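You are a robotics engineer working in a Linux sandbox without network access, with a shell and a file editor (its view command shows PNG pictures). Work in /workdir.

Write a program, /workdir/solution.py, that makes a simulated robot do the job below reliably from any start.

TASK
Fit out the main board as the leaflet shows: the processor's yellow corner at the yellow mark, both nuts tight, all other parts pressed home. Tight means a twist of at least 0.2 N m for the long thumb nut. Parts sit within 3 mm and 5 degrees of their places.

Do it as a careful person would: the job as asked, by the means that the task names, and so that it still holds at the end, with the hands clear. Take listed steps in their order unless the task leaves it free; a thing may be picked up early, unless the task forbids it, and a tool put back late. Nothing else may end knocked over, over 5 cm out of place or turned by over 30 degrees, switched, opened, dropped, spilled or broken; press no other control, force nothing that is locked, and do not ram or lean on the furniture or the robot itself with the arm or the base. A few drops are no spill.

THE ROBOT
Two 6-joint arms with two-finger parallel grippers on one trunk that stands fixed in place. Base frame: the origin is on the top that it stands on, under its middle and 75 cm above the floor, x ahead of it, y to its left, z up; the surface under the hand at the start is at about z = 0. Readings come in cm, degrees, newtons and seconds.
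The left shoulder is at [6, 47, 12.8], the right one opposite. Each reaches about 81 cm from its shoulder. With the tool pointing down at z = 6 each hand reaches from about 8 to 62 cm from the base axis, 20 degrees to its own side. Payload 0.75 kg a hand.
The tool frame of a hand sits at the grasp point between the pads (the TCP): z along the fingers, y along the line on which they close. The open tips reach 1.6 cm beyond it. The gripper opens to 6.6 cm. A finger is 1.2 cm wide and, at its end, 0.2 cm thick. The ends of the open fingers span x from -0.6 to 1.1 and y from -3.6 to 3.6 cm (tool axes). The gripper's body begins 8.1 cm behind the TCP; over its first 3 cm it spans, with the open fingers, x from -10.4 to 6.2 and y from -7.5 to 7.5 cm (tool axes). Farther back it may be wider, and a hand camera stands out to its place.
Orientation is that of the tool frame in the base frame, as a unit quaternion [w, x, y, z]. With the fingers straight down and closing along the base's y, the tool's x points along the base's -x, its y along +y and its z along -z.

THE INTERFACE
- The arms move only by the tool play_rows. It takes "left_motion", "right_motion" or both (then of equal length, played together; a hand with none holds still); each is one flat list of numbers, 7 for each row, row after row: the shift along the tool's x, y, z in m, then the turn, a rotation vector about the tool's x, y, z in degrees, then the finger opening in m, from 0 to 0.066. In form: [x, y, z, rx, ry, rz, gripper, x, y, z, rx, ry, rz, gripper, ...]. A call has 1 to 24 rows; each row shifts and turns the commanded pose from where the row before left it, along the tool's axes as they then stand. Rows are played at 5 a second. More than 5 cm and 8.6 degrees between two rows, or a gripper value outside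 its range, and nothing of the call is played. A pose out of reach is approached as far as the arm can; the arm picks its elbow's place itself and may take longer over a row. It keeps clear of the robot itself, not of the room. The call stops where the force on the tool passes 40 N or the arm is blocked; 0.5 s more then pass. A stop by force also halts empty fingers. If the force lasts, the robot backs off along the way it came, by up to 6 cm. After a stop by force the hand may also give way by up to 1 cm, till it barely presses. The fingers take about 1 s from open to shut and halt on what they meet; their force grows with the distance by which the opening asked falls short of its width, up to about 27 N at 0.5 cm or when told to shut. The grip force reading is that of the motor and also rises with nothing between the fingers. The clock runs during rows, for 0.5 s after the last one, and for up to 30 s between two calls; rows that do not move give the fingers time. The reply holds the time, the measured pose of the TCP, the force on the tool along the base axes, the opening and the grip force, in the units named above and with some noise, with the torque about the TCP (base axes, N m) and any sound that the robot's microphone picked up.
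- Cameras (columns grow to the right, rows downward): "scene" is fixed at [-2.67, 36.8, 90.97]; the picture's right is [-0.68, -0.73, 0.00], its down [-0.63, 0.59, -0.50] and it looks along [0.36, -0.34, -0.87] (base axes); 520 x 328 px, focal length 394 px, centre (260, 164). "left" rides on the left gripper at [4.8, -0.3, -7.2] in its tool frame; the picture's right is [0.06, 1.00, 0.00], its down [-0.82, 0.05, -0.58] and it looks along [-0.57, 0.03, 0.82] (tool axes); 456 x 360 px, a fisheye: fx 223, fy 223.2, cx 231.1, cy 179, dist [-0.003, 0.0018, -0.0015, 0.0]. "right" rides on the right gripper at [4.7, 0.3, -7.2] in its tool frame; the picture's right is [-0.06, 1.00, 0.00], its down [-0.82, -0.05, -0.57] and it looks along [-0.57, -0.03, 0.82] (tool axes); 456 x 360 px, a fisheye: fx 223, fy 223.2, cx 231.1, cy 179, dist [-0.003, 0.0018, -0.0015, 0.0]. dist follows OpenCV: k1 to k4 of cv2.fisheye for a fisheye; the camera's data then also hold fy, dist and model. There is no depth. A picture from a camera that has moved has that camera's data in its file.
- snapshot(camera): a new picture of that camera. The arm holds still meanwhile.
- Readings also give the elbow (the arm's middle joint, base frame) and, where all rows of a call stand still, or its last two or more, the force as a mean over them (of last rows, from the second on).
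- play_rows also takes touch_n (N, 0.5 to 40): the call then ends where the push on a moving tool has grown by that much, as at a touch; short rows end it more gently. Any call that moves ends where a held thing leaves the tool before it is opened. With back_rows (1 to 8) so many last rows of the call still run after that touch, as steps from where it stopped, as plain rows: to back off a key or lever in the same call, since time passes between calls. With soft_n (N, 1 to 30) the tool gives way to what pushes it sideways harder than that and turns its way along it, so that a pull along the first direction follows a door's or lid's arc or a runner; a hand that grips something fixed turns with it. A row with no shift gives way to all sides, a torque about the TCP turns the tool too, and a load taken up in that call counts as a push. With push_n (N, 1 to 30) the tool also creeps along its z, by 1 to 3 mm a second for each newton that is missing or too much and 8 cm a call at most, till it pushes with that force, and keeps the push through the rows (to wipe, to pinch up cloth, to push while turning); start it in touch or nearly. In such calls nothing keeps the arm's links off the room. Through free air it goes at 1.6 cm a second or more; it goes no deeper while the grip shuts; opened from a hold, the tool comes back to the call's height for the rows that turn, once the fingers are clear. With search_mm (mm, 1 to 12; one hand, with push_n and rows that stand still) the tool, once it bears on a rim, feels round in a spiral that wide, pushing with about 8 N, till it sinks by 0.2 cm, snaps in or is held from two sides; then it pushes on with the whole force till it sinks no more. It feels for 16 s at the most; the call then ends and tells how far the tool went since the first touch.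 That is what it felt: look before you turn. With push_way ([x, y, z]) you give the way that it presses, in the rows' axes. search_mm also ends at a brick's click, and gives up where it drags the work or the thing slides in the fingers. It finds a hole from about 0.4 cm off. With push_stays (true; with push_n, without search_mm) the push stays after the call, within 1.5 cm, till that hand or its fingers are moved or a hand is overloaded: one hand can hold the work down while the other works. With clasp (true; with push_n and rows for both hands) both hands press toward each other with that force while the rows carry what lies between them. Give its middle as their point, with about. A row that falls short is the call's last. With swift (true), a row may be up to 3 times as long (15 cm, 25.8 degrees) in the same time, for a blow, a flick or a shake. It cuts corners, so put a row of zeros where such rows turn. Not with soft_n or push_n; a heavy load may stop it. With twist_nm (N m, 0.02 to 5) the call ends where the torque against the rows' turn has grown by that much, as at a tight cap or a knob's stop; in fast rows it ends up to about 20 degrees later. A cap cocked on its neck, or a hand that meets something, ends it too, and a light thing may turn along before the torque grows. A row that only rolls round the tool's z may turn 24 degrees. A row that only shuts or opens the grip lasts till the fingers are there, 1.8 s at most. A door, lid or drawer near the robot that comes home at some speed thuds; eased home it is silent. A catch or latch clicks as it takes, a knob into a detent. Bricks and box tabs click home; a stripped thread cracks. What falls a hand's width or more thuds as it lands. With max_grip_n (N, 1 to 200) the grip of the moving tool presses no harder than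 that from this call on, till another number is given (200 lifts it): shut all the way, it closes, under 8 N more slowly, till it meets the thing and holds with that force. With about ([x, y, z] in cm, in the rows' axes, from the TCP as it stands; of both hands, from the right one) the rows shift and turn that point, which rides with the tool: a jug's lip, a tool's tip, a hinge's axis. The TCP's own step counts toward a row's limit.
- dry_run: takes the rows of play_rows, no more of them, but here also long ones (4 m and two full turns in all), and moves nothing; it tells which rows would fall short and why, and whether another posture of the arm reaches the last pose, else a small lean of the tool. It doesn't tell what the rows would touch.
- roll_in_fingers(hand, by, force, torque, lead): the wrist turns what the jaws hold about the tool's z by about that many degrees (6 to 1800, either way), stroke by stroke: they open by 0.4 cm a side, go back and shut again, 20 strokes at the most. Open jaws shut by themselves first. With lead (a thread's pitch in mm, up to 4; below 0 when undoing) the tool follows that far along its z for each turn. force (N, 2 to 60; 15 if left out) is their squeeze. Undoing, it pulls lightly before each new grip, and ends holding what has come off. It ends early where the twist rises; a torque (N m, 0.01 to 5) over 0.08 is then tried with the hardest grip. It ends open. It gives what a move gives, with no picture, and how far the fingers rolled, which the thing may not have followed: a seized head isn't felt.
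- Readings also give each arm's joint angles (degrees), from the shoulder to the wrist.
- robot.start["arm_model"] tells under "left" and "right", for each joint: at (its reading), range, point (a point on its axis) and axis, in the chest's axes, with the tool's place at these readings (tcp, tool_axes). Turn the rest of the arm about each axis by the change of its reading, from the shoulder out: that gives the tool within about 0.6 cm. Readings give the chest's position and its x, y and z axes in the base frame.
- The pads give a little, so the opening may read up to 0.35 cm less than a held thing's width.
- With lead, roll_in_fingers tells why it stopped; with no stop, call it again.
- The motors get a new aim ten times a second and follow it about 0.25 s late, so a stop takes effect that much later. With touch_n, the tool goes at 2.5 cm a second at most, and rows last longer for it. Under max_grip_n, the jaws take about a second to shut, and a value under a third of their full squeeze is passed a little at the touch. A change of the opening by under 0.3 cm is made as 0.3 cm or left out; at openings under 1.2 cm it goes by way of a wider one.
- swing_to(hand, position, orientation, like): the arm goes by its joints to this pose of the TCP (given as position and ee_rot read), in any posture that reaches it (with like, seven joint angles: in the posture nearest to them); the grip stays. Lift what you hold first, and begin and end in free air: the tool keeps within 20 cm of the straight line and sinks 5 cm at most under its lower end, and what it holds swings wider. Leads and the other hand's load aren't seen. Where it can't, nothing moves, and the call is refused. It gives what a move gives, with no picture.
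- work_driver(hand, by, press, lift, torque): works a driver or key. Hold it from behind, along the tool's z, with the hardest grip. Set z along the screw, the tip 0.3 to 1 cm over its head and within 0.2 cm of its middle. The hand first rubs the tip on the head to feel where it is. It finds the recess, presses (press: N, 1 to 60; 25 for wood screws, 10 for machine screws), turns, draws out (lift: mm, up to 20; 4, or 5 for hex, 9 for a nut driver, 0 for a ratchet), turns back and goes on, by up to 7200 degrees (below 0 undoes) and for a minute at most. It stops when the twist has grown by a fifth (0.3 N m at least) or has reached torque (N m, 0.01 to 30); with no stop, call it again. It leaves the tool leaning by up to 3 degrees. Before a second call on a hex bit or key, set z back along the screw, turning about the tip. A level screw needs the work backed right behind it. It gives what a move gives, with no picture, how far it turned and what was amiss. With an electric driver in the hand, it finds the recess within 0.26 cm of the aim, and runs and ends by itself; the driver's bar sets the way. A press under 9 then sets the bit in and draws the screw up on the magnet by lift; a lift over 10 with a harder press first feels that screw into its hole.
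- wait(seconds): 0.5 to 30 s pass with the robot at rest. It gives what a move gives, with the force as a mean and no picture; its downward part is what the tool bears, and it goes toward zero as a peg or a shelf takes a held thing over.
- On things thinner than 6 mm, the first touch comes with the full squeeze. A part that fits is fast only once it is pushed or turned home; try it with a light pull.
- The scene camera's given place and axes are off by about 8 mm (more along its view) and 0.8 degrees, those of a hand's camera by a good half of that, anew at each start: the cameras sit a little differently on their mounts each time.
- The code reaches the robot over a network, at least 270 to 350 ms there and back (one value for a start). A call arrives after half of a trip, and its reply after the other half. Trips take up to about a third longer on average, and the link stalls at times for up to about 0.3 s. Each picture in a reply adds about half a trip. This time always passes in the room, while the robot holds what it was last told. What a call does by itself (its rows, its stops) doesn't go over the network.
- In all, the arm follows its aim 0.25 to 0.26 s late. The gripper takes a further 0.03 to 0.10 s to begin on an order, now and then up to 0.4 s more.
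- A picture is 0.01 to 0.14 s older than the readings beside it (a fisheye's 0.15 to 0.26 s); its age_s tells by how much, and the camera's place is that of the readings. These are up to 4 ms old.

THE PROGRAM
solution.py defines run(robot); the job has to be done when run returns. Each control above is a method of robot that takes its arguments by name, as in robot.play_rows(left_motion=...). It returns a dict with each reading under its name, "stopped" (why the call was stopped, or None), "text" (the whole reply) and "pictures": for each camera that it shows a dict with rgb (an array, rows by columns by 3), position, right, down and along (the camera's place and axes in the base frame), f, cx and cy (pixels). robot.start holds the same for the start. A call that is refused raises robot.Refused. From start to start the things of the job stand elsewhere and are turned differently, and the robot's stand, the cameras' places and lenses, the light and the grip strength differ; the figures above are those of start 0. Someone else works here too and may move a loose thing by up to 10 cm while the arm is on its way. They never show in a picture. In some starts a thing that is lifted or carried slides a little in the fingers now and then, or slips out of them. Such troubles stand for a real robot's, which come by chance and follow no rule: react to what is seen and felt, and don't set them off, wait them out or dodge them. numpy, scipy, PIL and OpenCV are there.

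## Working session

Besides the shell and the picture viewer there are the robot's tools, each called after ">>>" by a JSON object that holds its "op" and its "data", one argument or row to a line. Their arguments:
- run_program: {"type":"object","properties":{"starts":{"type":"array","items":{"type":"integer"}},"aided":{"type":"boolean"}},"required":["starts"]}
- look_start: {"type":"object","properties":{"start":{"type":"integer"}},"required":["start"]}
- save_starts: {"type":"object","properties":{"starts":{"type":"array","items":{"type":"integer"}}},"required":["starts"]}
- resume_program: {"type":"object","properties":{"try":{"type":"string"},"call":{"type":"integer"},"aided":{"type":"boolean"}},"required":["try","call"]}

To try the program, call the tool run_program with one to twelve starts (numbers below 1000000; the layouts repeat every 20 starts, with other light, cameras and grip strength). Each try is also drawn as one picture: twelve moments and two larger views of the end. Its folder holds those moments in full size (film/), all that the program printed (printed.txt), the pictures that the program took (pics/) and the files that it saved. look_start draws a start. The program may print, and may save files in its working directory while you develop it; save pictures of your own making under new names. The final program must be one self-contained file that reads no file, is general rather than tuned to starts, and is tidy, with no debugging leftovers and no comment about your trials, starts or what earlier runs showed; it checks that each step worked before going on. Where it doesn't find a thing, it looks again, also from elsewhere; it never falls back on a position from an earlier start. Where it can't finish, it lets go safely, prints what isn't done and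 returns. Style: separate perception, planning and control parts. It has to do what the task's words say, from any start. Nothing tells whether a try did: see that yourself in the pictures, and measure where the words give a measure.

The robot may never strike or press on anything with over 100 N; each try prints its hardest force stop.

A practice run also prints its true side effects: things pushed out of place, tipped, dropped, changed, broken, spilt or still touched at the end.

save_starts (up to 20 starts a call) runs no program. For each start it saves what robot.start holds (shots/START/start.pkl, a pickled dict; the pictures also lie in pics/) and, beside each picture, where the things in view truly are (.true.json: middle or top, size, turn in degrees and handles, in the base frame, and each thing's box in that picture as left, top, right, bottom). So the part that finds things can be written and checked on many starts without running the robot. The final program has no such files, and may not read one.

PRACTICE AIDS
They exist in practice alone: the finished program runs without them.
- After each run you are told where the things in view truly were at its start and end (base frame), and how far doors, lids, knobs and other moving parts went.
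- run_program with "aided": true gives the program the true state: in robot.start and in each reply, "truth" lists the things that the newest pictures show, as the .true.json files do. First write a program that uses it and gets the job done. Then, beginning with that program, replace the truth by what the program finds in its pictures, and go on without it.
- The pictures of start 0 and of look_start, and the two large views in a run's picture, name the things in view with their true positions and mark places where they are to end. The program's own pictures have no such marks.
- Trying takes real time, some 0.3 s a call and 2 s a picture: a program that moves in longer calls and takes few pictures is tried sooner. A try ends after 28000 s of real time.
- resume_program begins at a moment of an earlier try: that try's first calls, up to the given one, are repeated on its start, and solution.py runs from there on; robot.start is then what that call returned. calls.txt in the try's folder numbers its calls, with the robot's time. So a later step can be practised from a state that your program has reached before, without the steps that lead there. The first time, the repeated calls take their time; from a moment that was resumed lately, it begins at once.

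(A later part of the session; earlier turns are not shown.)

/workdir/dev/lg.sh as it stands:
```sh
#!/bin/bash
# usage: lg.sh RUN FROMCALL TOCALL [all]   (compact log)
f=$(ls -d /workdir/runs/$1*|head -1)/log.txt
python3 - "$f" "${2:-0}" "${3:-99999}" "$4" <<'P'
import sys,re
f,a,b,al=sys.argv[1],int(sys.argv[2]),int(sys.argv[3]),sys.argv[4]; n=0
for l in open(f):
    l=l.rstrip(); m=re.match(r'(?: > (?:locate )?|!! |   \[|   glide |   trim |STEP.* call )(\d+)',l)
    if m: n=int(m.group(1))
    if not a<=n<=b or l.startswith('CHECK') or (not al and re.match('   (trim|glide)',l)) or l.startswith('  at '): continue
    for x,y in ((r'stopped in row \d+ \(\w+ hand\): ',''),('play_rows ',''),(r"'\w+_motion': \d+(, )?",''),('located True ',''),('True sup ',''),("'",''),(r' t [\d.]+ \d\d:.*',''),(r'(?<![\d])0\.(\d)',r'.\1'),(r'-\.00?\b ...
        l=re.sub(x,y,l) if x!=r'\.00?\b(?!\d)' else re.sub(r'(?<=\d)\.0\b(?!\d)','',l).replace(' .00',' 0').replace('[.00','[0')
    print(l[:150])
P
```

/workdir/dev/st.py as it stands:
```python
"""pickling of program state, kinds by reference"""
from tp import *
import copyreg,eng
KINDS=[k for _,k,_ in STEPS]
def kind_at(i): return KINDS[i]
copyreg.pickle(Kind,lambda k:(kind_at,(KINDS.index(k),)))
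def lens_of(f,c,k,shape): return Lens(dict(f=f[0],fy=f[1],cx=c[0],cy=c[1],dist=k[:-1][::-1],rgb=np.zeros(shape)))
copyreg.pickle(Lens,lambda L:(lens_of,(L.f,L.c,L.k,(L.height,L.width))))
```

>>> {"op": "run_program", "data": {
  "starts": [105,12,115,116,10,0],
  "aided": true
}}

```text
start 105: the program ran to its end; ended at 438 s after 166 calls; force stops 0; side effects: none; picture: runs/028_start105/film.png
truly, at the start (base frame, cm): processor middle [33.6, -21.5, 1.9], turned -90.0 degrees; heat sink middle [53.3, -35.3, 2.2], turned 11.0 degrees; processor fan middle [41.4, -34.8, 1.6], turned -132.0 degrees; long thumb nut middle [44.4, -18.6, 1.8], turned -85.0 degrees; blue memory module middle [28.0, -27.0, 2.6], turned -90.0 degrees; long thumb nut middle [40.0, -24.7, 2.7], turned -90.0 degrees; blue memory module middle [23.4, -27.0, 2.6], turned -90.0 degrees; green network card middle [46.4, 31.0, 2.5], turned 87.0 degrees; red sound card middle [44.5, 25.5, 3.7], turned -90.0 degrees; chipset cooler middle [43.2, 21.3, 1.9], turned 176.0 degrees; black beeper middle [55.1, 18.8, 0.7], turned -15.0 degrees; orange firmware module middle [50.8, 23.4, 1.5], turned 81.0 degrees; purple security module middle [35.1, 26.7, 1.5], turned 45.0 degrees; teal flash module middle [47.3, 21.4, 1.5], turned -78.0 degrees; yellow loopback plug middle [18.3, 23.9, 0.6], turned 162.0 degrees; yellow loopback plug middle [22.8, 7.7, 1.4], turned -92.0 degrees
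truly, at the end (base frame, cm): processor middle [33.6, -21.5, 1.9], turned -90.0 degrees; heat sink middle [53.3, -35.3, 2.2], turned 11.0 degrees; processor fan middle [41.4, -34.8, 1.6], turned -131.0 degrees; long thumb nut middle [44.4, -18.6, 1.8], turned -85.0 degrees; blue memory module middle [28.0, -27.0, 2.6], turned -90.0 degrees; long thumb nut middle [40.0, -24.7, 2.7], turned -90.0 degrees; blue memory module middle [23.4, -27.0, 2.6], turned -90.0 degrees; green network card middle [23.0, 19.1, 1.5], turned 165.0 degrees; red sound card middle [44.5, 25.5, 3.7], turned -90.0 degrees; chipset cooler middle [43.2, 21.3, 1.9], turned 177.0 degrees; black beeper middle [31.5, 2.7, 4.2], turned 93.0 degrees; purple security module middle [35.1, 26.7, 1.5], turned 46.0 degrees; teal flash module middle [47.3, 21.4, 1.5], turned -79.0 degrees; yellow loopback plug middle [18.3, 23.9, 0.6], turned 162.0 degrees; yellow loopback plug middle [22.8, 7.7, 1.4], turned -92.0 degrees; bare main board middle [37.5, -2.0, 3.2], turned -90.0 degrees

start 12: the program ran to its end; ended at 692 s after 275 calls; force stops 0; side effects: none; picture: runs/028_start12/film.png
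truly, at the start (base frame, cm): processor middle [33.6, -26.5, 1.9], turned -90.0 degrees; heat sink middle [51.4, -37.9, 2.3], turned -125.0 degrees; processor fan middle [38.8, -40.6, 1.6], turned 5.0 degrees; long thumb nut middle [42.0, -24.9, 1.8], turned -93.0 degrees; blue memory module middle [28.0, -32.0, 2.6], turned -90.0 degrees; long thumb nut middle [40.0, -29.7, 2.7], turned -90.0 degrees; blue memory module middle [23.4, -32.0, 2.6], turned -90.0 degrees; green network card middle [39.3, 30.2, 0.8], turned -151.0 degrees; red sound card middle [50.7, 18.6, 1.5], turned -49.0 degrees; chipset cooler middle [53.3, 11.4, 1.1], turned -50.0 degrees; black beeper middle [34.4, 10.4, 1.5], turned -65.0 degrees; orange firmware module middle [39.6, 23.1, 1.5], turned -160.0 degrees; purple security module middle [51.9, 25.1, 1.5], turned 16.0 degrees; teal flash module middle [39.9, 9.0, 1.5], turned -103.0 degrees; yellow loopback plug middle [12.9, 27.0, 0.6], turned -35.0 degrees; yellow loopback plug middle [18.0, 19.8, 0.6], turned -24.0 degrees
truly, at the end (base frame, cm): processor middle [33.6, -26.5, 1.9], turned -90.0 degrees; heat sink middle [51.4, -37.9, 2.3], turned -125.0 degrees; processor fan middle [38.8, -40.6, 1.6], turned 5.0 degrees; long thumb nut middle [42.0, -24.9, 1.8], turned -93.0 degrees; blue memory module middle [28.0, -32.0, 2.6], turned -90.0 degrees; long thumb nut middle [40.0, -29.7, 2.7], turned -90.0 degrees; blue memory module middle [23.4, -32.0, 2.6], turned -90.0 degrees; green network card middle [34.0, 3.0, 5.9], turned -90.0 degrees; red sound card middle [50.7, 18.6, 1.5], turned -49.0 degrees; chipset cooler middle [53.3, 11.4, 1.1], turned -50.0 degrees; black beeper middle [31.5, -2.3, 4.2], turned -4.0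 degrees; orange firmware module middle [39.6, 23.1, 1.5], turned -160.0 degrees; purple security module middle [51.9, 25.1, 1.5], turned 16.0 degrees; teal flash module middle [39.9, 9.0, 1.5], turned -103.0 degrees; yellow loopback plug middle [12.9, 27.0, 0.6], turned -35.0 degrees; yellow loopback plug middle [18.0, 19.8, 0.6], turned -24.0 degrees

start 115: the program ran to its end; ended at 286 s after 108 calls; force stops 0; side effects: none; picture: runs/028_start115/film.png
truly, at the start (base frame, cm): processor middle [33.6, -16.5, 1.9], turned -90.0 degrees; heat sink middle [54.1, -29.8, 2.1], turned -170.0 degrees; processor fan middle [34.2, -28.7, 1.6], turned -143.0 degrees; long thumb nut middle [41.9, -13.5, 1.8], turned -18.0 degrees; blue memory module middle [28.0, -22.0, 2.6], turned -90.0 degrees; long thumb nut middle [44.4, -18.3, 1.8], turned 155.0 degrees; blue memory module middle [23.4, -22.0, 2.6], turned -90.0 degrees; green network card middle [52.6, 31.0, 1.4], turned 0.0 degrees; red sound card middle [44.1, 27.2, 2.4], turned -15.0 degrees; chipset cooler middle [54.3, 22.8, 1.2], turned -79.0 degrees; black beeper middle [44.5, 23.1, 1.5], turned -66.0 degrees; orange firmware module middle [32.0, 32.2, 1.5], turned 140.0 degrees; purple security module middle [32.3, 38.1, 1.5], turned -56.0 degrees; teal flash module middle [33.3, 25.5, 1.5], turned -105.0 degrees; yellow loopback plug middle [27.1, 31.4, 1.4], turned 67.0 degrees; yellow loopback plug middle [21.8, 35.1, 1.4], turned 175.0 degrees
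truly, at the end (base frame, cm): processor middle [33.6, -16.5, 1.9], turned -90.0 degrees; heat sink middle [54.1, -29.8, 2.1], turned -170.0 degrees; processor fan middle [34.2, -28.7, 1.6], turned -143.0 degrees; long thumb nut middle [41.9, -13.5, 1.8], turned -18.0 degrees; blue memory module middle [28.0, -22.0, 2.6], turned -90.0 degrees; long thumb nut middle [44.4, -18.3, 1.8], turned 155.0 degrees; blue memory module middle [23.4, -22.0, 2.6], turned -90.0 degrees; green network card middle [52.6, 31.1, 1.4], turned 0.0 degrees; red sound card middle [44.2, 27.1, 2.4], turned -14.0 degrees; chipset cooler middle [54.3, 22.8, 1.2], turned -79.0 degrees; black beeper middle [31.5, 7.7, 4.3], turned -89.0 degrees; orange firmware module middle [32.0, 32.2, 1.5], turned 140.0 degrees; purple security module middle [32.3, 38.1, 1.5], turned -56.0 degrees; teal flash module middle [33.3, 25.5, 1.5], turned -105.0 degrees; yellow loopback plug middle [27.1, 31.4, 1.4], turned 67.0 degrees; yellow loopback plug middle [21.8, 35.1, 1.4], turned 175.0 degrees

start 116: the program ran to its end; ended at 329 s after 142 calls; force stops 0; side effects: none; picture: runs/028_start116/film.png
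truly, at the start (base frame, cm): processor middle [33.6, -16.5, 1.9], turned -90.0 degrees; heat sink middle [52.3, -30.5, 2.3], turned 20.0 degrees; processor fan middle [37.4, -25.7, 1.6], turned 89.0 degrees; long thumb nut middle [44.8, -15.2, 1.8], turned -127.0 degrees; blue memory module middle [28.0, -22.0, 2.6], turned -90.0 degrees; long thumb nut middle [40.3, -18.4, 1.8], turned 160.0 degrees; blue memory module middle [23.4, -22.0, 2.6], turned -90.0 degrees; green network card middle [47.6, 33.4, 2.7], turned 98.0 degrees; red sound card middle [51.4, 27.3, 1.7], turned 15.0 degrees; chipset cooler middle [55.0, 4.9, 1.1], turned -131.0 degrees; black beeper middle [53.5, 20.2, 0.7], turned 96.0 degrees; orange firmware module middle [41.5, 27.5, 1.5], turned -113.0 degrees; purple security module middle [34.0, 38.0, 1.5], turned 110.0 degrees; teal flash module middle [53.6, -3.7, 1.2], turned -22.0 degrees; yellow loopback plug middle [20.1, 23.2, 1.4], turned 74.0 degrees; yellow loopback plug middle [20.9, 9.4, 1.4], turned -117.0 degrees
truly, at the end (base frame, cm): processor middle [33.6, -16.5, 1.9], turned -90.0 degrees; heat sink middle [52.4, -30.5, 2.3], turned 21.0 degrees; processor fan middle [37.4, -25.7, 1.6], turned 89.0 degrees; long thumb nut middle [44.8, -15.2, 1.8], turned -127.0 degrees; blue memory module middle [28.0, -22.0, 2.6], turned -90.0 degrees; long thumb nut middle [40.3, -18.4, 1.8], turned 161.0 degrees; blue memory module middle [23.4, -22.0, 2.6], turned -90.0 degrees; green network card middle [47.6, 33.4, 2.7], turned 98.0 degrees; red sound card middle [51.4, 27.3, 1.7], turned 15.0 degrees; chipset cooler middle [55.0, 4.9, 1.1], turned -131.0 degrees; black beeper middle [31.5, 7.7, 4.2], turned 87.0 degrees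; orange firmware module middle [41.5, 27.5, 1.5], turned -113.0 degrees; purple security module middle [34.0, 38.0, 1.5], turned 110.0 degrees; teal flash module middle [53.6, -3.7, 1.2], turned -22.0 degrees; yellow loopback plug middle [20.1, 23.2, 1.4], turned 74.0 degrees; yellow loopback plug middle [20.9, 9.4, 1.4], turned -117.0 degrees

start 10: the program ran to its end; ended at 198 s after 79 calls; force stops 0; side effects: none; picture: runs/028_start10/film.png
truly, at the start (base frame, cm): processor middle [33.6, -16.5, 1.9], turned -90.0 degrees; heat sink middle [47.8, -22.0, 2.3], turned -90.0 degrees; processor fan middle [33.9, -27.2, 1.6], turned -123.0 degrees; long thumb nut middle [40.0, -14.5, 2.7], turned -90.0 degrees; blue memory module middle [28.0, -22.0, 2.6], turned -90.0 degrees; long thumb nut middle [38.8, -19.8, 1.8], turned 71.0 degrees; blue memory module middle [23.4, -22.0, 2.6], turned -90.0 degrees; green network card middle [53.0, 35.0, 1.3], turned 25.0 degrees; red sound card middle [34.4, 27.5, 1.6], turned 124.0 degrees; chipset cooler middle [54.3, 15.2, 1.2], turned 83.0 degrees; black beeper middle [44.4, 24.4, 1.5], turned -29.0 degrees; orange firmware module middle [43.9, 32.2, 1.7], turned 90.0 degrees; purple security module middle [53.4, 27.6, 0.8], turned 11.0 degrees; teal flash module middle [29.8, 19.4, 1.5], turned -132.0 degrees; yellow loopback plug middle [19.2, 13.3, 1.1], turned -40.0 degrees; yellow loopback plug middle [21.9, 16.8, 1.4], turned -136.0 degrees
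truly, at the end (base frame, cm): processor middle [33.6, -16.5, 1.9], turned -90.0 degrees; heat sink middle [47.8, -22.0, 2.3], turned -90.0 degrees; processor fan middle [33.9, -27.2, 1.6], turned -123.0 degrees; long thumb nut middle [40.0, -14.5, 2.7], turned -90.0 degrees; blue memory module middle [28.0, -22.0, 2.6], turned -90.0 degrees; long thumb nut middle [38.8, -19.8, 1.8], turned 71.0 degrees; blue memory module middle [23.4, -22.0, 2.6], turned -90.0 degrees; green network card middle [53.1, 35.0, 1.3], turned 25.0 degrees; red sound card middle [34.4, 27.5, 1.6], turned 124.0 degrees; chipset cooler middle [54.3, 15.2, 1.2], turned 83.0 degrees; black beeper middle [31.5, 7.7, 4.2], turned 89.0 degrees; orange firmware module middle [43.9, 32.3, 1.7], turned 90.0 degrees; purple security module middle [53.4, 27.6, 0.8], turned 10.0 degrees; teal flash module middle [29.8, 19.4, 1.5], turned -132.0 degrees; yellow loopback plug middle [19.2, 13.3, 1.1], turned -39.0 degrees; yellow loopback plug middle [21.9, 16.8, 1.4], turned -136.0 degrees

start 0: the program ran to its end; ended at 334 s after 144 calls; force stops 0; side effects: none; picture: runs/028_start0/film.png
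truly, at the start (base frame, cm): processor middle [33.6, -16.5, 1.9], turned -90.0 degrees; heat sink middle [47.8, -22.0, 2.3], turned -90.0 degrees; processor fan middle [44.4, -33.2, 1.6], turned 83.0 degrees; long thumb nut middle [42.2, -12.9, 1.8], turned 117.0 degrees; blue memory module middle [28.0, -22.0, 2.6], turned -90.0 degrees; long thumb nut middle [40.0, -19.7, 2.7], turned -90.0 degrees; blue memory module middle [23.4, -22.0, 2.6], turned -90.0 degrees; green network card middle [49.5, 32.8, 2.4], turned -168.0 degrees; red sound card middle [40.7, 27.3, 1.5], turned 84.0 degrees; chipset cooler middle [54.4, 10.9, 1.1], turned 148.0 degrees; black beeper middle [34.7, 19.7, 1.5], turned 50.0 degrees; orange firmware module middle [34.6, 32.6, 1.5], turned -106.0 degrees; purple security module middle [47.8, 26.5, 1.5], turned -114.0 degrees; teal flash module middle [53.7, 20.1, 0.8], turned 39.0 degrees; yellow loopback plug middle [15.2, 14.1, 0.6], turned -133.0 degrees; yellow loopback plug middle [22.1, 5.0, 1.4], turned 77.0 degrees
truly, at the end (base frame, cm): processor middle [33.6, -16.5, 1.9], turned -90.0 degrees; heat sink middle [47.8, -22.0, 2.3], turned -90.0 degrees; processor fan middle [44.4, -33.2, 1.6], turned 83.0 degrees; long thumb nut middle [42.2, -12.9, 1.8], turned 117.0 degrees; blue memory module middle [28.0, -22.0, 2.6], turned -90.0 degrees; long thumb nut middle [40.0, -19.7, 2.7], turned -90.0 degrees; blue memory module middle [23.4, -22.0, 2.6], turned -90.0 degrees; green network card middle [49.6, 32.8, 2.4], turned -161.0 degrees; red sound card middle [40.7, 27.3, 1.5], turned 84.0 degrees; chipset cooler middle [54.4, 10.9, 1.1], turned 148.0 degrees; orange firmware module middle [34.6, 32.6, 1.5],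 turned -106.0 degrees; purple security module middle [47.8, 26.5, 1.5], turned -114.0 degrees; teal flash module middle [53.7, 20.1, 0.8], turned 39.0 degrees; yellow loopback plug middle [45.6, -1.5, 4.7], turned 89.0 degrees; yellow loopback plug middle [45.6, 2.2, 4.6], turned 90.0 degrees; bare main board middle [37.5, 3.0, 3.2], turned -90.0 degrees
```

```bash
cd /workdir/dev; python3 sum.py 028 | cut -c1-300; bash lg.sh 028_start105 42 170 | grep -v fingers | head -75
```

```text
028_start0 1:27 7:38 8:37 | END 144 333.8 18:29:59 rss 469 cpu 56
    2yell:117gone
028_start10 1:37 | END 79 197.4 18:27:26 rss 472 cpu 38
    
028_start105 16:52 1:72 | FAILED green card / END 166 437.9 18:31:57 rss 470 cpu 104
    green:88NOWAY 90NOWAY 92NOWAY 94NOWAY beepe:124miss
028_start115 1:66 | END 108 285.4 18:29:17 rss 471 cpu 56
    beepe:76miss
028_start116 6:48 1:52 | END 142 329.1 18:29:49 rss 476 cpu 66
    
028_start12 16:145 1:88 | END 275 691.9 18:36:59 rss 471 cpu 138
    green:83miss 130miss beepe:194STOP 205nomeet 220STOP
STEP 16 green card call 42
 > 42 NO MOVE
 > 42 shove l w.0 t20lo c15.3 @5.7,33.7 up[.0, .8, -.6]
 > locate 48 [ 5.621 31.844 2.447]
 find 2 views (array([ 8.03, 32.82, 2.22]), array([ .05, .88, -.47]), np.True_, T[.03 .02 .02] yaw 75/-9 tilt 117/118)
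 > 52 NO MOVE
 > 52 shove l w.0 t20lo c15.8 @3.3,35 up[.0, .9, -.5]
 > locate 57 [ 3.026 32.822 2.225]
 find 2 views (array([ 7.88, 32.71, 2.19]), array([ .06, .9 , -.44]), np.True_, T[.08 .01 -.01] yaw 72/-10 tilt 115/116)
 > 61 NO MOVE
 > 61 shove l w.0 t0 c15.7 @6.3,34.3 up[.1, .9, -.4]
 > locate 67 [ 5.998 32.031 2.189]
 find 2 views (array([ 7.81, 32.34, 2.02]), array([ .07, .93, -.36]), np.True_, T[.01 .04 .02] yaw 62/-16 tilt 110/111)
 > 71 NO MOVE
 > 71 shove l w.0 t20lo c18.6 @13.4,34.6 up[.1, .9, -.4]
 > locate 76 [12.814 32.336 2.016]
 find 2 views (array([12.21, 31.69, 2.21]), array([ .05, .88, -.47]), np.True_, T[.01 -.01 .01] yaw 73/-12 tilt 118/118)
 > 80 pick l w4.8 t28 c9
 confirm ok noloc [-.01 0 .10 | .9 .2 .1] T[-.01 .02 .08] yaw 73/-12 tilt 118/119
 closed [.02 -.04 .03 | 0 -.1 -.3] then [-.12 .09 -.29 | .2 .2 .3]
 held1 True m 1.36 1.37 noloc [-.22 .05 -.16 | .4 .6 .1] w 4.73 T[.14 .10 .02] yaw 72/-11 tilt 118/119
 > 88 NO MOVE
!! 88 green card: there is no way to its seat
 held1 True m 1.44 1.51 noloc [-.02 .02 -.03 | .4 0 .0] w 4.73 T[.13 .09 0] yaw 73/-11 tilt 118/119
 > 90 NO MOVE
!! 90 green card: there is no way to its seat
 held1 True m 1.45 noloc [.02 0 -.01 | .3 .1 -.1] w 4.73 T[.08 .08 .03] yaw 72/-11 tilt 118/119
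 > 92 NO MOVE
!! 92 green card: there is no way to its seat
 held1 True m 1.51 noloc [0 0 -.02 | .2 0 -.1] w 4.73 T[.09 .09 0] yaw 72/-11 tilt 118/118
 > 94 NO MOVE
!! 94 green card: there is no way to its seat
FAILED green card
STEP 1 beeper call 94
 > 94 stage l w4.8 t16lo c4.6 @-15.3,18.5 up[.3, 1, .0]
 held1 True m 1.58 [0 -.01 -.02 | 0 0 .0] w 4.73 T[-.04 -.06 .07] yaw 165/165 tilt 90/90
 confirm ok [.19 -.03 .72 | -4 -13.3 .7] T[.04 -.07 .21] yaw 165/165 tilt 90/90
 > 103 pick l w1.4 t34 c5.1
 confirm ok noloc [-.03 .01 .02 | -5.1 .6 .4] T[.03 .03 -.02] yaw -15/85 tilt 90/90
 closed [-.03 .02 -.09 | -.1 .1 .0] then [.03 -.02 .05 | .1 -.4 .1]
 beeper w 1.25 T[.01 .02 0] yaw 167/101 tilt 90/91
 > 112 inspect
 held2 True m 1.43 1.45 [-.05 .02 -.09 | 0 -1 .4] w 1.25 T[-.06 .11 .04] yaw 64/63 tilt 92/91
 > 116 seat l w1.4 t59lo c2.5
 beeper w 1.25 T[.09 .12 .20] yaw 91/90 tilt 0/0
 wr< [-.02 .02 1.13 | -.2 -.1 .1]
 wr> [-.02 -.02 .22 | .2 .3 .2]
 bore 11 to [-.01 -.02 -.01 | -.3 0 .2]
!! 124 beeper: did not go into its socket
 beeper w 1.25 T[-.04 0 -.55] yaw 94/90 tilt 1/0
 > 126 inspect
 held2 True m .55 .99 [-.41 -.01 -.31 | .1 1.1 -.3] w 1.25 T[-.05 .13 -.19] yaw 69/69 tilt 73/74
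 > 130 stage l w1.4 t30 c5.2 @.9,19 up[1, -.3, .0]
 beeper w 1.25 T[0 -.01 -.02] yaw 116/121 tilt 89/90
 confirm ok [-.03 -.01 .05 | .2 .2 .3] T[-.03 .02 -.01] yaw 120/121 tilt 90/90
 > 139 pick l w1.4 t45lo c2.8
 confirm ok [0 0 -.02 | .2 .4 -.7] T[-.04 .02 -.02] yaw 120/-60 tilt 90/90
 closed [.02 -.08 .01 | -.1 .2 -.3] then [.05 .02 -.04 | 0 -.4 .2]
 beeper w 1.27 T[.05 -.02 -.04] yaw 121/-59 tilt 90/90
 > 148 inspect
 held2 True m 1.43 1.46 [-.02 -.01 .06 | 0 3 -.3] w 1.27 T[.01 .01 -.03] yaw 58/-126 tilt 85/84
 > 152 seat l w1.4 t42 c1.1
 beeper w 1.27 T[.01 .07 -.02] yaw 93/-90 tilt 3/0
 wr< [-.02 -.12 .99 | -.2 .3 .2]
 wr> [.01 .04 .51 | -.1 .6 .6]
 bore 11 to [.01 -.09 .34 | -.3 0 .1]
 [164] heard: snap
 bore 17 to [.03 0 -.03 | -.1 .0 .4] True
END 166 437.9 18:31:57 rss 470 cpu 104
```

```bash
cd /workdir; wc -l src/*.py; ls dev | head -100; cat dev/part.py; cat dev/full.py
```

```text
   186 src/a_geometry.py
   215 src/b_models.py
    95 src/c_kinematics.py
   174 src/d_camera.py
   264 src/e_calibration.py
   136 src/f_scene.py
   377 src/g_finding.py
   137 src/h_tracking.py
   113 src/j_room.py
   117 src/k_grasps.py
   213 src/l_plan.py
   116 src/p_arm.py
   174 src/q_worker.py
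   146 src/r_skills.py
   182 src/s_fitting.py
    82 src/t_job.py
  2727 total
__pycache__
ba.py
base.py
bd.py
boardP.pkl
boardfit.py
cal.py
census.py
ed.py
eng.py
exp1.py
fing.py
fix.py
fix2.py
fix3.py
fl.py
found.pkl
found1.pkl
fr.py
fr2.py
full.py
h.py
kfit.py
kfit2.py
lg.sh
mk.py
other.pkl
p1.py
p2.py
p3.py
p4.py
part.py
partobs.pkl
parts.py
ph.py
pick_shots.py
px.pkl
redo.py
ref.pkl
self.pkl
sh.py
sheet.py
show.py
st.py
sum.py
survey5.py
sv0.pkl
sv1.pkl
sv12.pkl
sv14.pkl
sv18.pkl
sv3.pkl
sv4.pkl
sv7.pkl
sv9.pkl
t1.py
t10.py
t11.py
t12.py
t2.py
t20.py
t21.py
t22.py
t23.py
t24.py
t25.py
t26.py
t3.py
t30.py
t31.py
t32.py
t33.py
t34.py
t34s.py
t35.py
t35s.py
t36.py
t37.py
t38.py
t38s.py
t4.py
t40.py
t41.py
t42.py
t5.py
t50.py
t51.py
t52.py
t53.py
t54.py
t55.py
t56.py
t6.py
t7.py
t8.py
t9.py
tc.py
tf.py
tp.py
tpl.py
import sys; sys.path.insert(0,'/workdir/dev')
from h import *
PLAN={105:[16,1],12:[16,1],115:[1],116:[6,1],10:[1],0:[1,7,8]}
@guarded
def run(robot):
    W=Job(Proxy(robot)); CUR['W']=W; W.SETBACKS=4
    W.explore()
    for i in PLAN[START]: steps(W,[i])
    log('END',W.robot.n,W.robot.t,time.strftime('%H:%M:%S'),'rss %d cpu %.0f'%(resource.getrusage(0).ru_maxrss/1024,time.process_time()))
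import sys; sys.path.insert(0,'/workdir/dev')
from h import *
@guarded
def run(robot):
    W=Job(Proxy(robot)); CUR['W']=W; W.SETBACKS=7
    W.explore(); steps(W)
    for s in SIDES: W.park(s)
    log('END',W.robot.n,W.robot.t,time.strftime('%H:%M:%S'),'rss %d cpu %.0f'%(resource.getrusage(0).ru_maxrss/1024,time.process_time()))
```

```bash
cd /workdir; cat src/t_job.py; cat dev/h.py
```

```text
# ======================================================================================
# The job
# ======================================================================================


def is_near(part, seat, aside, above):
    """Whether a part stands the right way round and no farther than that from its seat."""
    offset = part.middle() - apply(seat, part.kind.middle())
    return np.linalg.norm(offset[:2]) < aside and offset[2] < above and \
        any(angle(inv(seat @ S) @ part.pose) < 12 for S in part.kind.symmetries())


def is_home(part, seat):
    if part.kind in (PROCESSOR, SINK):
        return is_near(part, seat, 0.2, 0.2)
    return part.fast and is_near(part, seat, 0.45, 0.4)


class Job(Fitter):
    """Works through the leaflet."""

    SETBACKS = 12

    def explore(self):
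        self.find_kit()
        views = self.survey()
        self.scene.map_ground(views, self.eyes.calibration.base())
        find_parts(self.scene, self.scene.parts, views, self.rng)
        for part in self.scene.parts:
            if part.pose is None:
                with contextlib.suppress(Trouble):
                    self.locate(part)

    def bring_home(self, part, seat, setbacks):
        planner, pressed = None, False
        for _ in range(16):
            hold = self.hold
            if hold and hold.doubtful:
                self.inspect()
            if not hold:
                self.locate(part)
                if is_home(part, seat):
                    return
                square_up(self.scene, part)
            planner = planner or Planner(self.eyes, self.scene, part, seat, self.rng, setbacks)
            if hold:
                move = planner.onward(hold.side, hold.grasp, hold.misses)
            elif is_near(part, seat, 0.3, part.kind.entry) and (part.kind is NUT or (part.kind.forces and not pressed)):
                move, pressed = planner.fasten(), True
            else:
                move = planner.fetch(part.pose)
            if move is None:
                part.sure = False
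                raise Trouble("there is no way to its seat")
            if move.action == "pick":
                self.pick(part, move)
            elif move.action == "shove":
                self.shove(part, move)
            elif move.action == "stage":
                self.stage(move.site)
            elif move.action == "hand over":
                self.hand_over(move)
            elif move.action == "seat":
                self.put_in(move.site)
                pressed = False
            else:
                self.fasten(part, move)
        raise Trouble("the part does not get nearer to its seat")

    def install(self, name, kind, seat):
        """Does one step, trying again after a setback; tells whether it is done."""
        part = min((p for p in self.scene.parts if p.kind is kind and p.step is None), key=lambda p: (p.pose is None, not p.sure))
        for setbacks in range(self.SETBACKS):
            try:
                if setbacks:
                    self.recover()
                self.bring_home(part, seat, setbacks)
                part.pose, part.step = seat, name
                return True
            except (Trouble, self.robot.Refused) as trouble:
                print(f"{name}: {trouble}")
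        return False
"""harness: logging proxy, checkpoints"""
from st import *
import eng, traceback, resource
LOG=open('log.txt','a',buffering=1)
def log(*a): print(*a,file=LOG)
CUR={}
class Proxy:
    def __init__(s,robot,n=0): s.r=robot; s.n=n; s.start=robot.start; s.Refused=robot.Refused; s.t=0
    def __getattr__(s,name):
        f=getattr(s.r,name)
        def g(**k):
            t0=time.time(); r=f(**k); CUR[name]=CUR.get(name,0)+time.time()-t0; s.n+=1; s.truth=r.get('truth') or getattr(s,'truth',None); s.last=r; s.t=r.get('time_s',s.t)
            o={a:(len(b)//7 if a.endswith('motion') else b) for a,b in k.items() if a!='push_way'}
            extra=[l for l in r['text'].split('\n') if l.strip() and 'joints allow' not in l and not l.startswith('stopped') and not any(l.startswith(p) for p in ('time_s','left_','right_','chest','stops so far','stopped in'))] if name!='snapshot' else []
            if extra or r.get('stopped') or 'push_n' in k: log(f'   [{s.n}] {name} {o} {(r.get("stopped") or "").replace("the commanded pose is now the measured one","SYNC")} ',' / '.join(extra)[:400])
            return r
        return g
def checkpoint(W,name,**extra):
    r=W.robot; W.robot=None
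    for a in W.arms.values(): a.robot=None; a.reply={k:v for k,v in a.reply.items() if k not in('pictures',)}
    pickle.dump((W,r.n,extra),open(f'cp_{name}.pkl','wb')); log('CHECKPOINT',name,'call',r.n)
    W.robot=r
    for a in W.arms.values(): a.robot=r
def restore(robot,path):
    W,n,extra=pickle.load(open(path,'rb')); W.robot=Proxy(robot,n)
    for a in W.arms.values(): a.robot=W.robot
    return W,extra
def desc(m):
    T=m.site@m.grasp.poses[0]; return f"{m.action[:5]} {m.side[0]} w{m.grasp.widths[0]:.1f} t{np.degrees(np.arccos(min(1,-T[2,2]))):.0f}{'lo' if T[2,0]<-0.2 else ''} c{m.cost:.1f}"+(f" @{m.site[0,3]:.1f},{m.site[1,3]:.1f} up{m.site[2,:3].round(1).tolist()}" if m.action in('stage','shove') else '')
def fmt(d): return '[%.2f %.2f %.2f | %.1f %.1f %.1f]'%(*d[:3],*np.degrees(d[3:]))
SHOTS=[]
def shot(W,view,part,label):
    SHOTS.append((overlay(view,[(part.kind.solid,part.pose)],W.scene.surroundings(part),2,part.middle(),75 if part.kind.solid.radius<4.5 else 130)[::1],label))
    ims=[cv2.resize(i,(300,300),interpolation=cv2.INTER_AREA) for i,_ in SHOTS[-1:]]; im=ims[0].copy(); cv2.putText(im,f'{W.robot.n} {label}',(3,13),0,0.45,(255,0,0),1)
    os.makedirs('shots',exist_ok=True); cv2.imwrite(f'shots/{W.robot.n:04d}.png',im[...,::-1]); SHOTS.clear()
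_look=Body.look
def look2(self,side):
    v=_look(self,side); CUR['view']=v; CUR['W']=self; return v
Body.look=look2
_confirm=eng.confirm
def tr(W,part):
    T=getattr(W.robot,'truth',None)
    if not T or 'o' not in CUR: return ''
    T=T['things'] if isinstance(T,dict) else T
    c=[t for t in T if KIND.get(NAMES.get(t['name'])) is part.kind]
    if not c: return 'T-'
    t=min(c,key=lambda t:np.linalg.norm(np.array(t['centre'])-CUR['o']-part.middle())); d=part.middle()-np.array(t['centre'])+CUR['o']
    return 'T err[%.2f %.2f %.2f] yaw %d/%.0f tilt %d/%.0f'%(*d,t['yaw'],np.degrees(np.arctan2(part.pose[1,0],part.pose[0,0])),t['tilt'],np.degrees(np.arccos(min(1,part.pose[2,2]))))
START=int(os.getcwd().split('start')[-1]) if 'start' in os.getcwd() else 0
CUR['o']=np.array([37.5,3+{4:-5,5:-5,12:-10,14:-10,17:-10,19:-10,18:10}.get(START%20,0),0])
def dump(tag,scene,part,view,**k):
    os.makedirs('data',exist_ok=True); T=getattr(CUR['W'].robot,'truth',None)
    pickle.dump(dict(view=view,poses=[p.pose for p in scene.parts],i=scene.parts.index(part),truth=T,o=CUR['o'],**k),open(f"data/{CUR['W'].robot.n:04d}_{tag}.pkl",'wb'))
def confirm2(scene,part,view):
    dump('confirm',scene,part,view); M=part.pose; r=_confirm(scene,part,view); log('  confirm',r,part.sure,'located',view.located,fmt(difference(part.pose,M)),tr(CUR['W'],part)); shot(CUR['W'],view,part,'confirm'); return r
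eng.confirm=confirm=confirm2
Hold.update0=Hold.update
def update2(self,views,bodies,tool):
    W=CUR['W']
    if self.part.kind is BEEPER and len(views)==1: log('  beeper',f'w {W.arms[self.side].width:.2f}',tr(W,self.part)); shot(W,views[-1],self.part,'held'); return True
    dump('held',W.scene,self.part,views,tool=tool,grasp=self.grasp,cov=self.covariance,hands=[(W.arms[s].width,W.tool(s)) for s in SIDES]); r=Hold.update0(self,views,bodies,tool)
    log(f'  held{len(views)} {r} m',' '.join('%.2f'%m for m in self.merits),'' if all(v.located for v in views) else 'noloc',fmt(self.change) if r else fmt(self.slip) if len(self.merits)>1 else '',f'w {W.arms[self.side].width:.2f}',tr(W,self.part)); shot(W,views[-1],self.part,'held'); return r
Hold.update=update2
_glide=Body.glide
def glide2(self,side,M,*a,**k):
    _glide(self,side,M,*a,**k); log(f'   glide {self.robot.n} err',fmt(difference(self.tool(side),M)),'F',self.arms[side].reply[side+'_force'])
Body.glide=glide2

def observe(W,side,target,label,n=1,dist=13,half=2.5,taken=None):
    taken=[] if taken is None else taken; ims=[]
    for i in range(n):
        g=viewpoint(W.eyes,W.room(),side,W.arms[side].q,np.array(target,float),dist,taken,W.rng,-0.5,2.0)
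        W.swing(side,g); v=W.look(side); taken.append(unit(v.pose[:3,3]-target)); snap(W,v,target,label,half)
def snap(W,v,target,label,half=2.5):
    im=np.clip(look(v,target,half,300),0,255).astype(np.uint8); cv2.putText(im,f'{W.robot.n} {label}',(3,13),0,0.45,(255,0,0),1)
    os.makedirs('shots',exist_ok=True); cv2.imwrite(f'shots/{W.robot.n:04d}.png',im[...,::-1])

def wrap(cls,name,before=None,after=None):
    f=getattr(cls,name)
    def g(self,*a,**k):
        if before: before(self,*a,**k)
        r=f(self,*a,**k)
        if after: after(self,r,*a,**k)
        return r
    setattr(cls,name,g)
for _n in ('onward','pick','fasten','shove'): wrap(Planner,_n,None,lambda P,m,*a:(log(' >',CUR['W'].robot.n,desc(m) if m else 'NO MOVE'),CUR.update(site=m.site) if m else 0))
def _held(): W=CUR['W']; return fmt(difference(W.hold.carried(W.tool(W.hold.side)),CUR['site'])) if W.hold else ''
def _tip(A): return (apply(CUR['W'].tool(A.side),TIP)-CUR['site'][:3,3]).round(2)
wrap(Fitter,"wriggle",lambda W,s,*a:log('   wriggle from',_held()),lambda W,r,s,*a:log('   wriggled to',_held(),W.arms[W.hold.side].snapped))
wrap(Arm,'torque',None,lambda A,r:log('   torque %.2f q6 %.0f w %.2f'%(r,np.degrees(A.q[5]),A.width),tr(CUR['W'],CUR['part'])))
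wrap(Arm,'bear',None,lambda A,r,g,f:log('   bore',f,'to',_held() or _tip(A),A.snapped))
wrap(Arm,'twist',None,lambda A,r,*a,**k:log('   twist',r,'q6 %.0f'%np.degrees(A.q[5]),_tip(A),'w',A.width,A.reply[A.side+'_ft_torque'][2],tr(CUR['W'],CUR['part'])))
wrap(Body,'trim',None,lambda W,r,side,grip,goal,*a:log('   trim',W.robot.n,fmt(difference(W.tool(side)@inv(grip),goal))))
wrap(Job,'bring_home',lambda W,p,*a:CUR.update(part=p,W=W))
wrap(Body,'locate',lambda W,p:None if p.sure else log(' > locate',W.robot.n,p.place),lambda W,r,p:log('  at',p.middle().round(2),'up',p.pose[2,:3].round(2),p.sure))
wrap(Hands,'close_on',lambda W,side,*a:CUR.update(t0=W.tool(side)),lambda W,r,side,p,g:log('   closed',fmt(difference(CUR['t0'],p.pose@g.poses[0])),'then',fmt(difference(W.tool(side),CUR['t0']))))
_al=eng.align_to_fingers
def al2(view,tool,*a):
    f=_al(view,tool,*a); log('   fingers %.2f n %d'%(f.match,f.count),fmt(difference(f.pose,tool))); return f
eng.align_to_fingers=al2
wrap(Hands,'inspect',lambda W:log(' >',W.robot.n,'inspect'))
wrap(Scene,'slide',lambda S,D:log('   BOARD moved',fmt(difference(inv(D),np.eye(4)))))
_follow=Arm.follow
def follow2(A,path,*a,**k):
    q0=A.q.copy(); r=_follow(A,path,*a,**k)
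    if r:
        with open('follow.pkl','ab') as f: pickle.dump((A.robot.n,A.side,q0,np.array(path[-2:]),A.aim.copy(),A.q.copy(),A.bias.copy(),A.chain.load(A.q)),f)
    return r
Arm.follow=follow2
eng.print=lambda *a:log('!!',CUR['W'].robot.n,*a)
_fp=eng.find_parts
def fp2(scene,parts,views,rng,*a):
    if len(parts)>1: pickle.dump(views,open('views.pkl','wb'))
    _fp(scene,parts,views,rng,*a)
    if len(parts)==1: p=parts[0]; log('   find',len(views),'views',None if p.pose is None else (p.middle().round(2),p.pose[2,:3].round(2),p.sure,tr(CUR['W'],p)))
eng.find_parts=fp2
def steps(W,names=None,first=0):
    for i,(n,k,s) in enumerate(STEPS):
        if i<first or (names and i not in names): continue
        log('STEP',i,n,'call',W.robot.n,'t',W.robot.t,time.strftime('%H:%M:%S'),'rss %d cpu %.0f rows %.0f snap %.0f'%(resource.getrusage(0).ru_maxrss/1024,time.process_time(),CUR.get('play_rows',0),CUR.get('snapshot',0))); checkpoint(W,str(i))
        if not W.install(n,k,shift(s)):
            log('FAILED',n); break
def guarded(f):
    def run(robot):
        try: f(robot)
        except Exception: log(traceback.format_exc())
    return run
```

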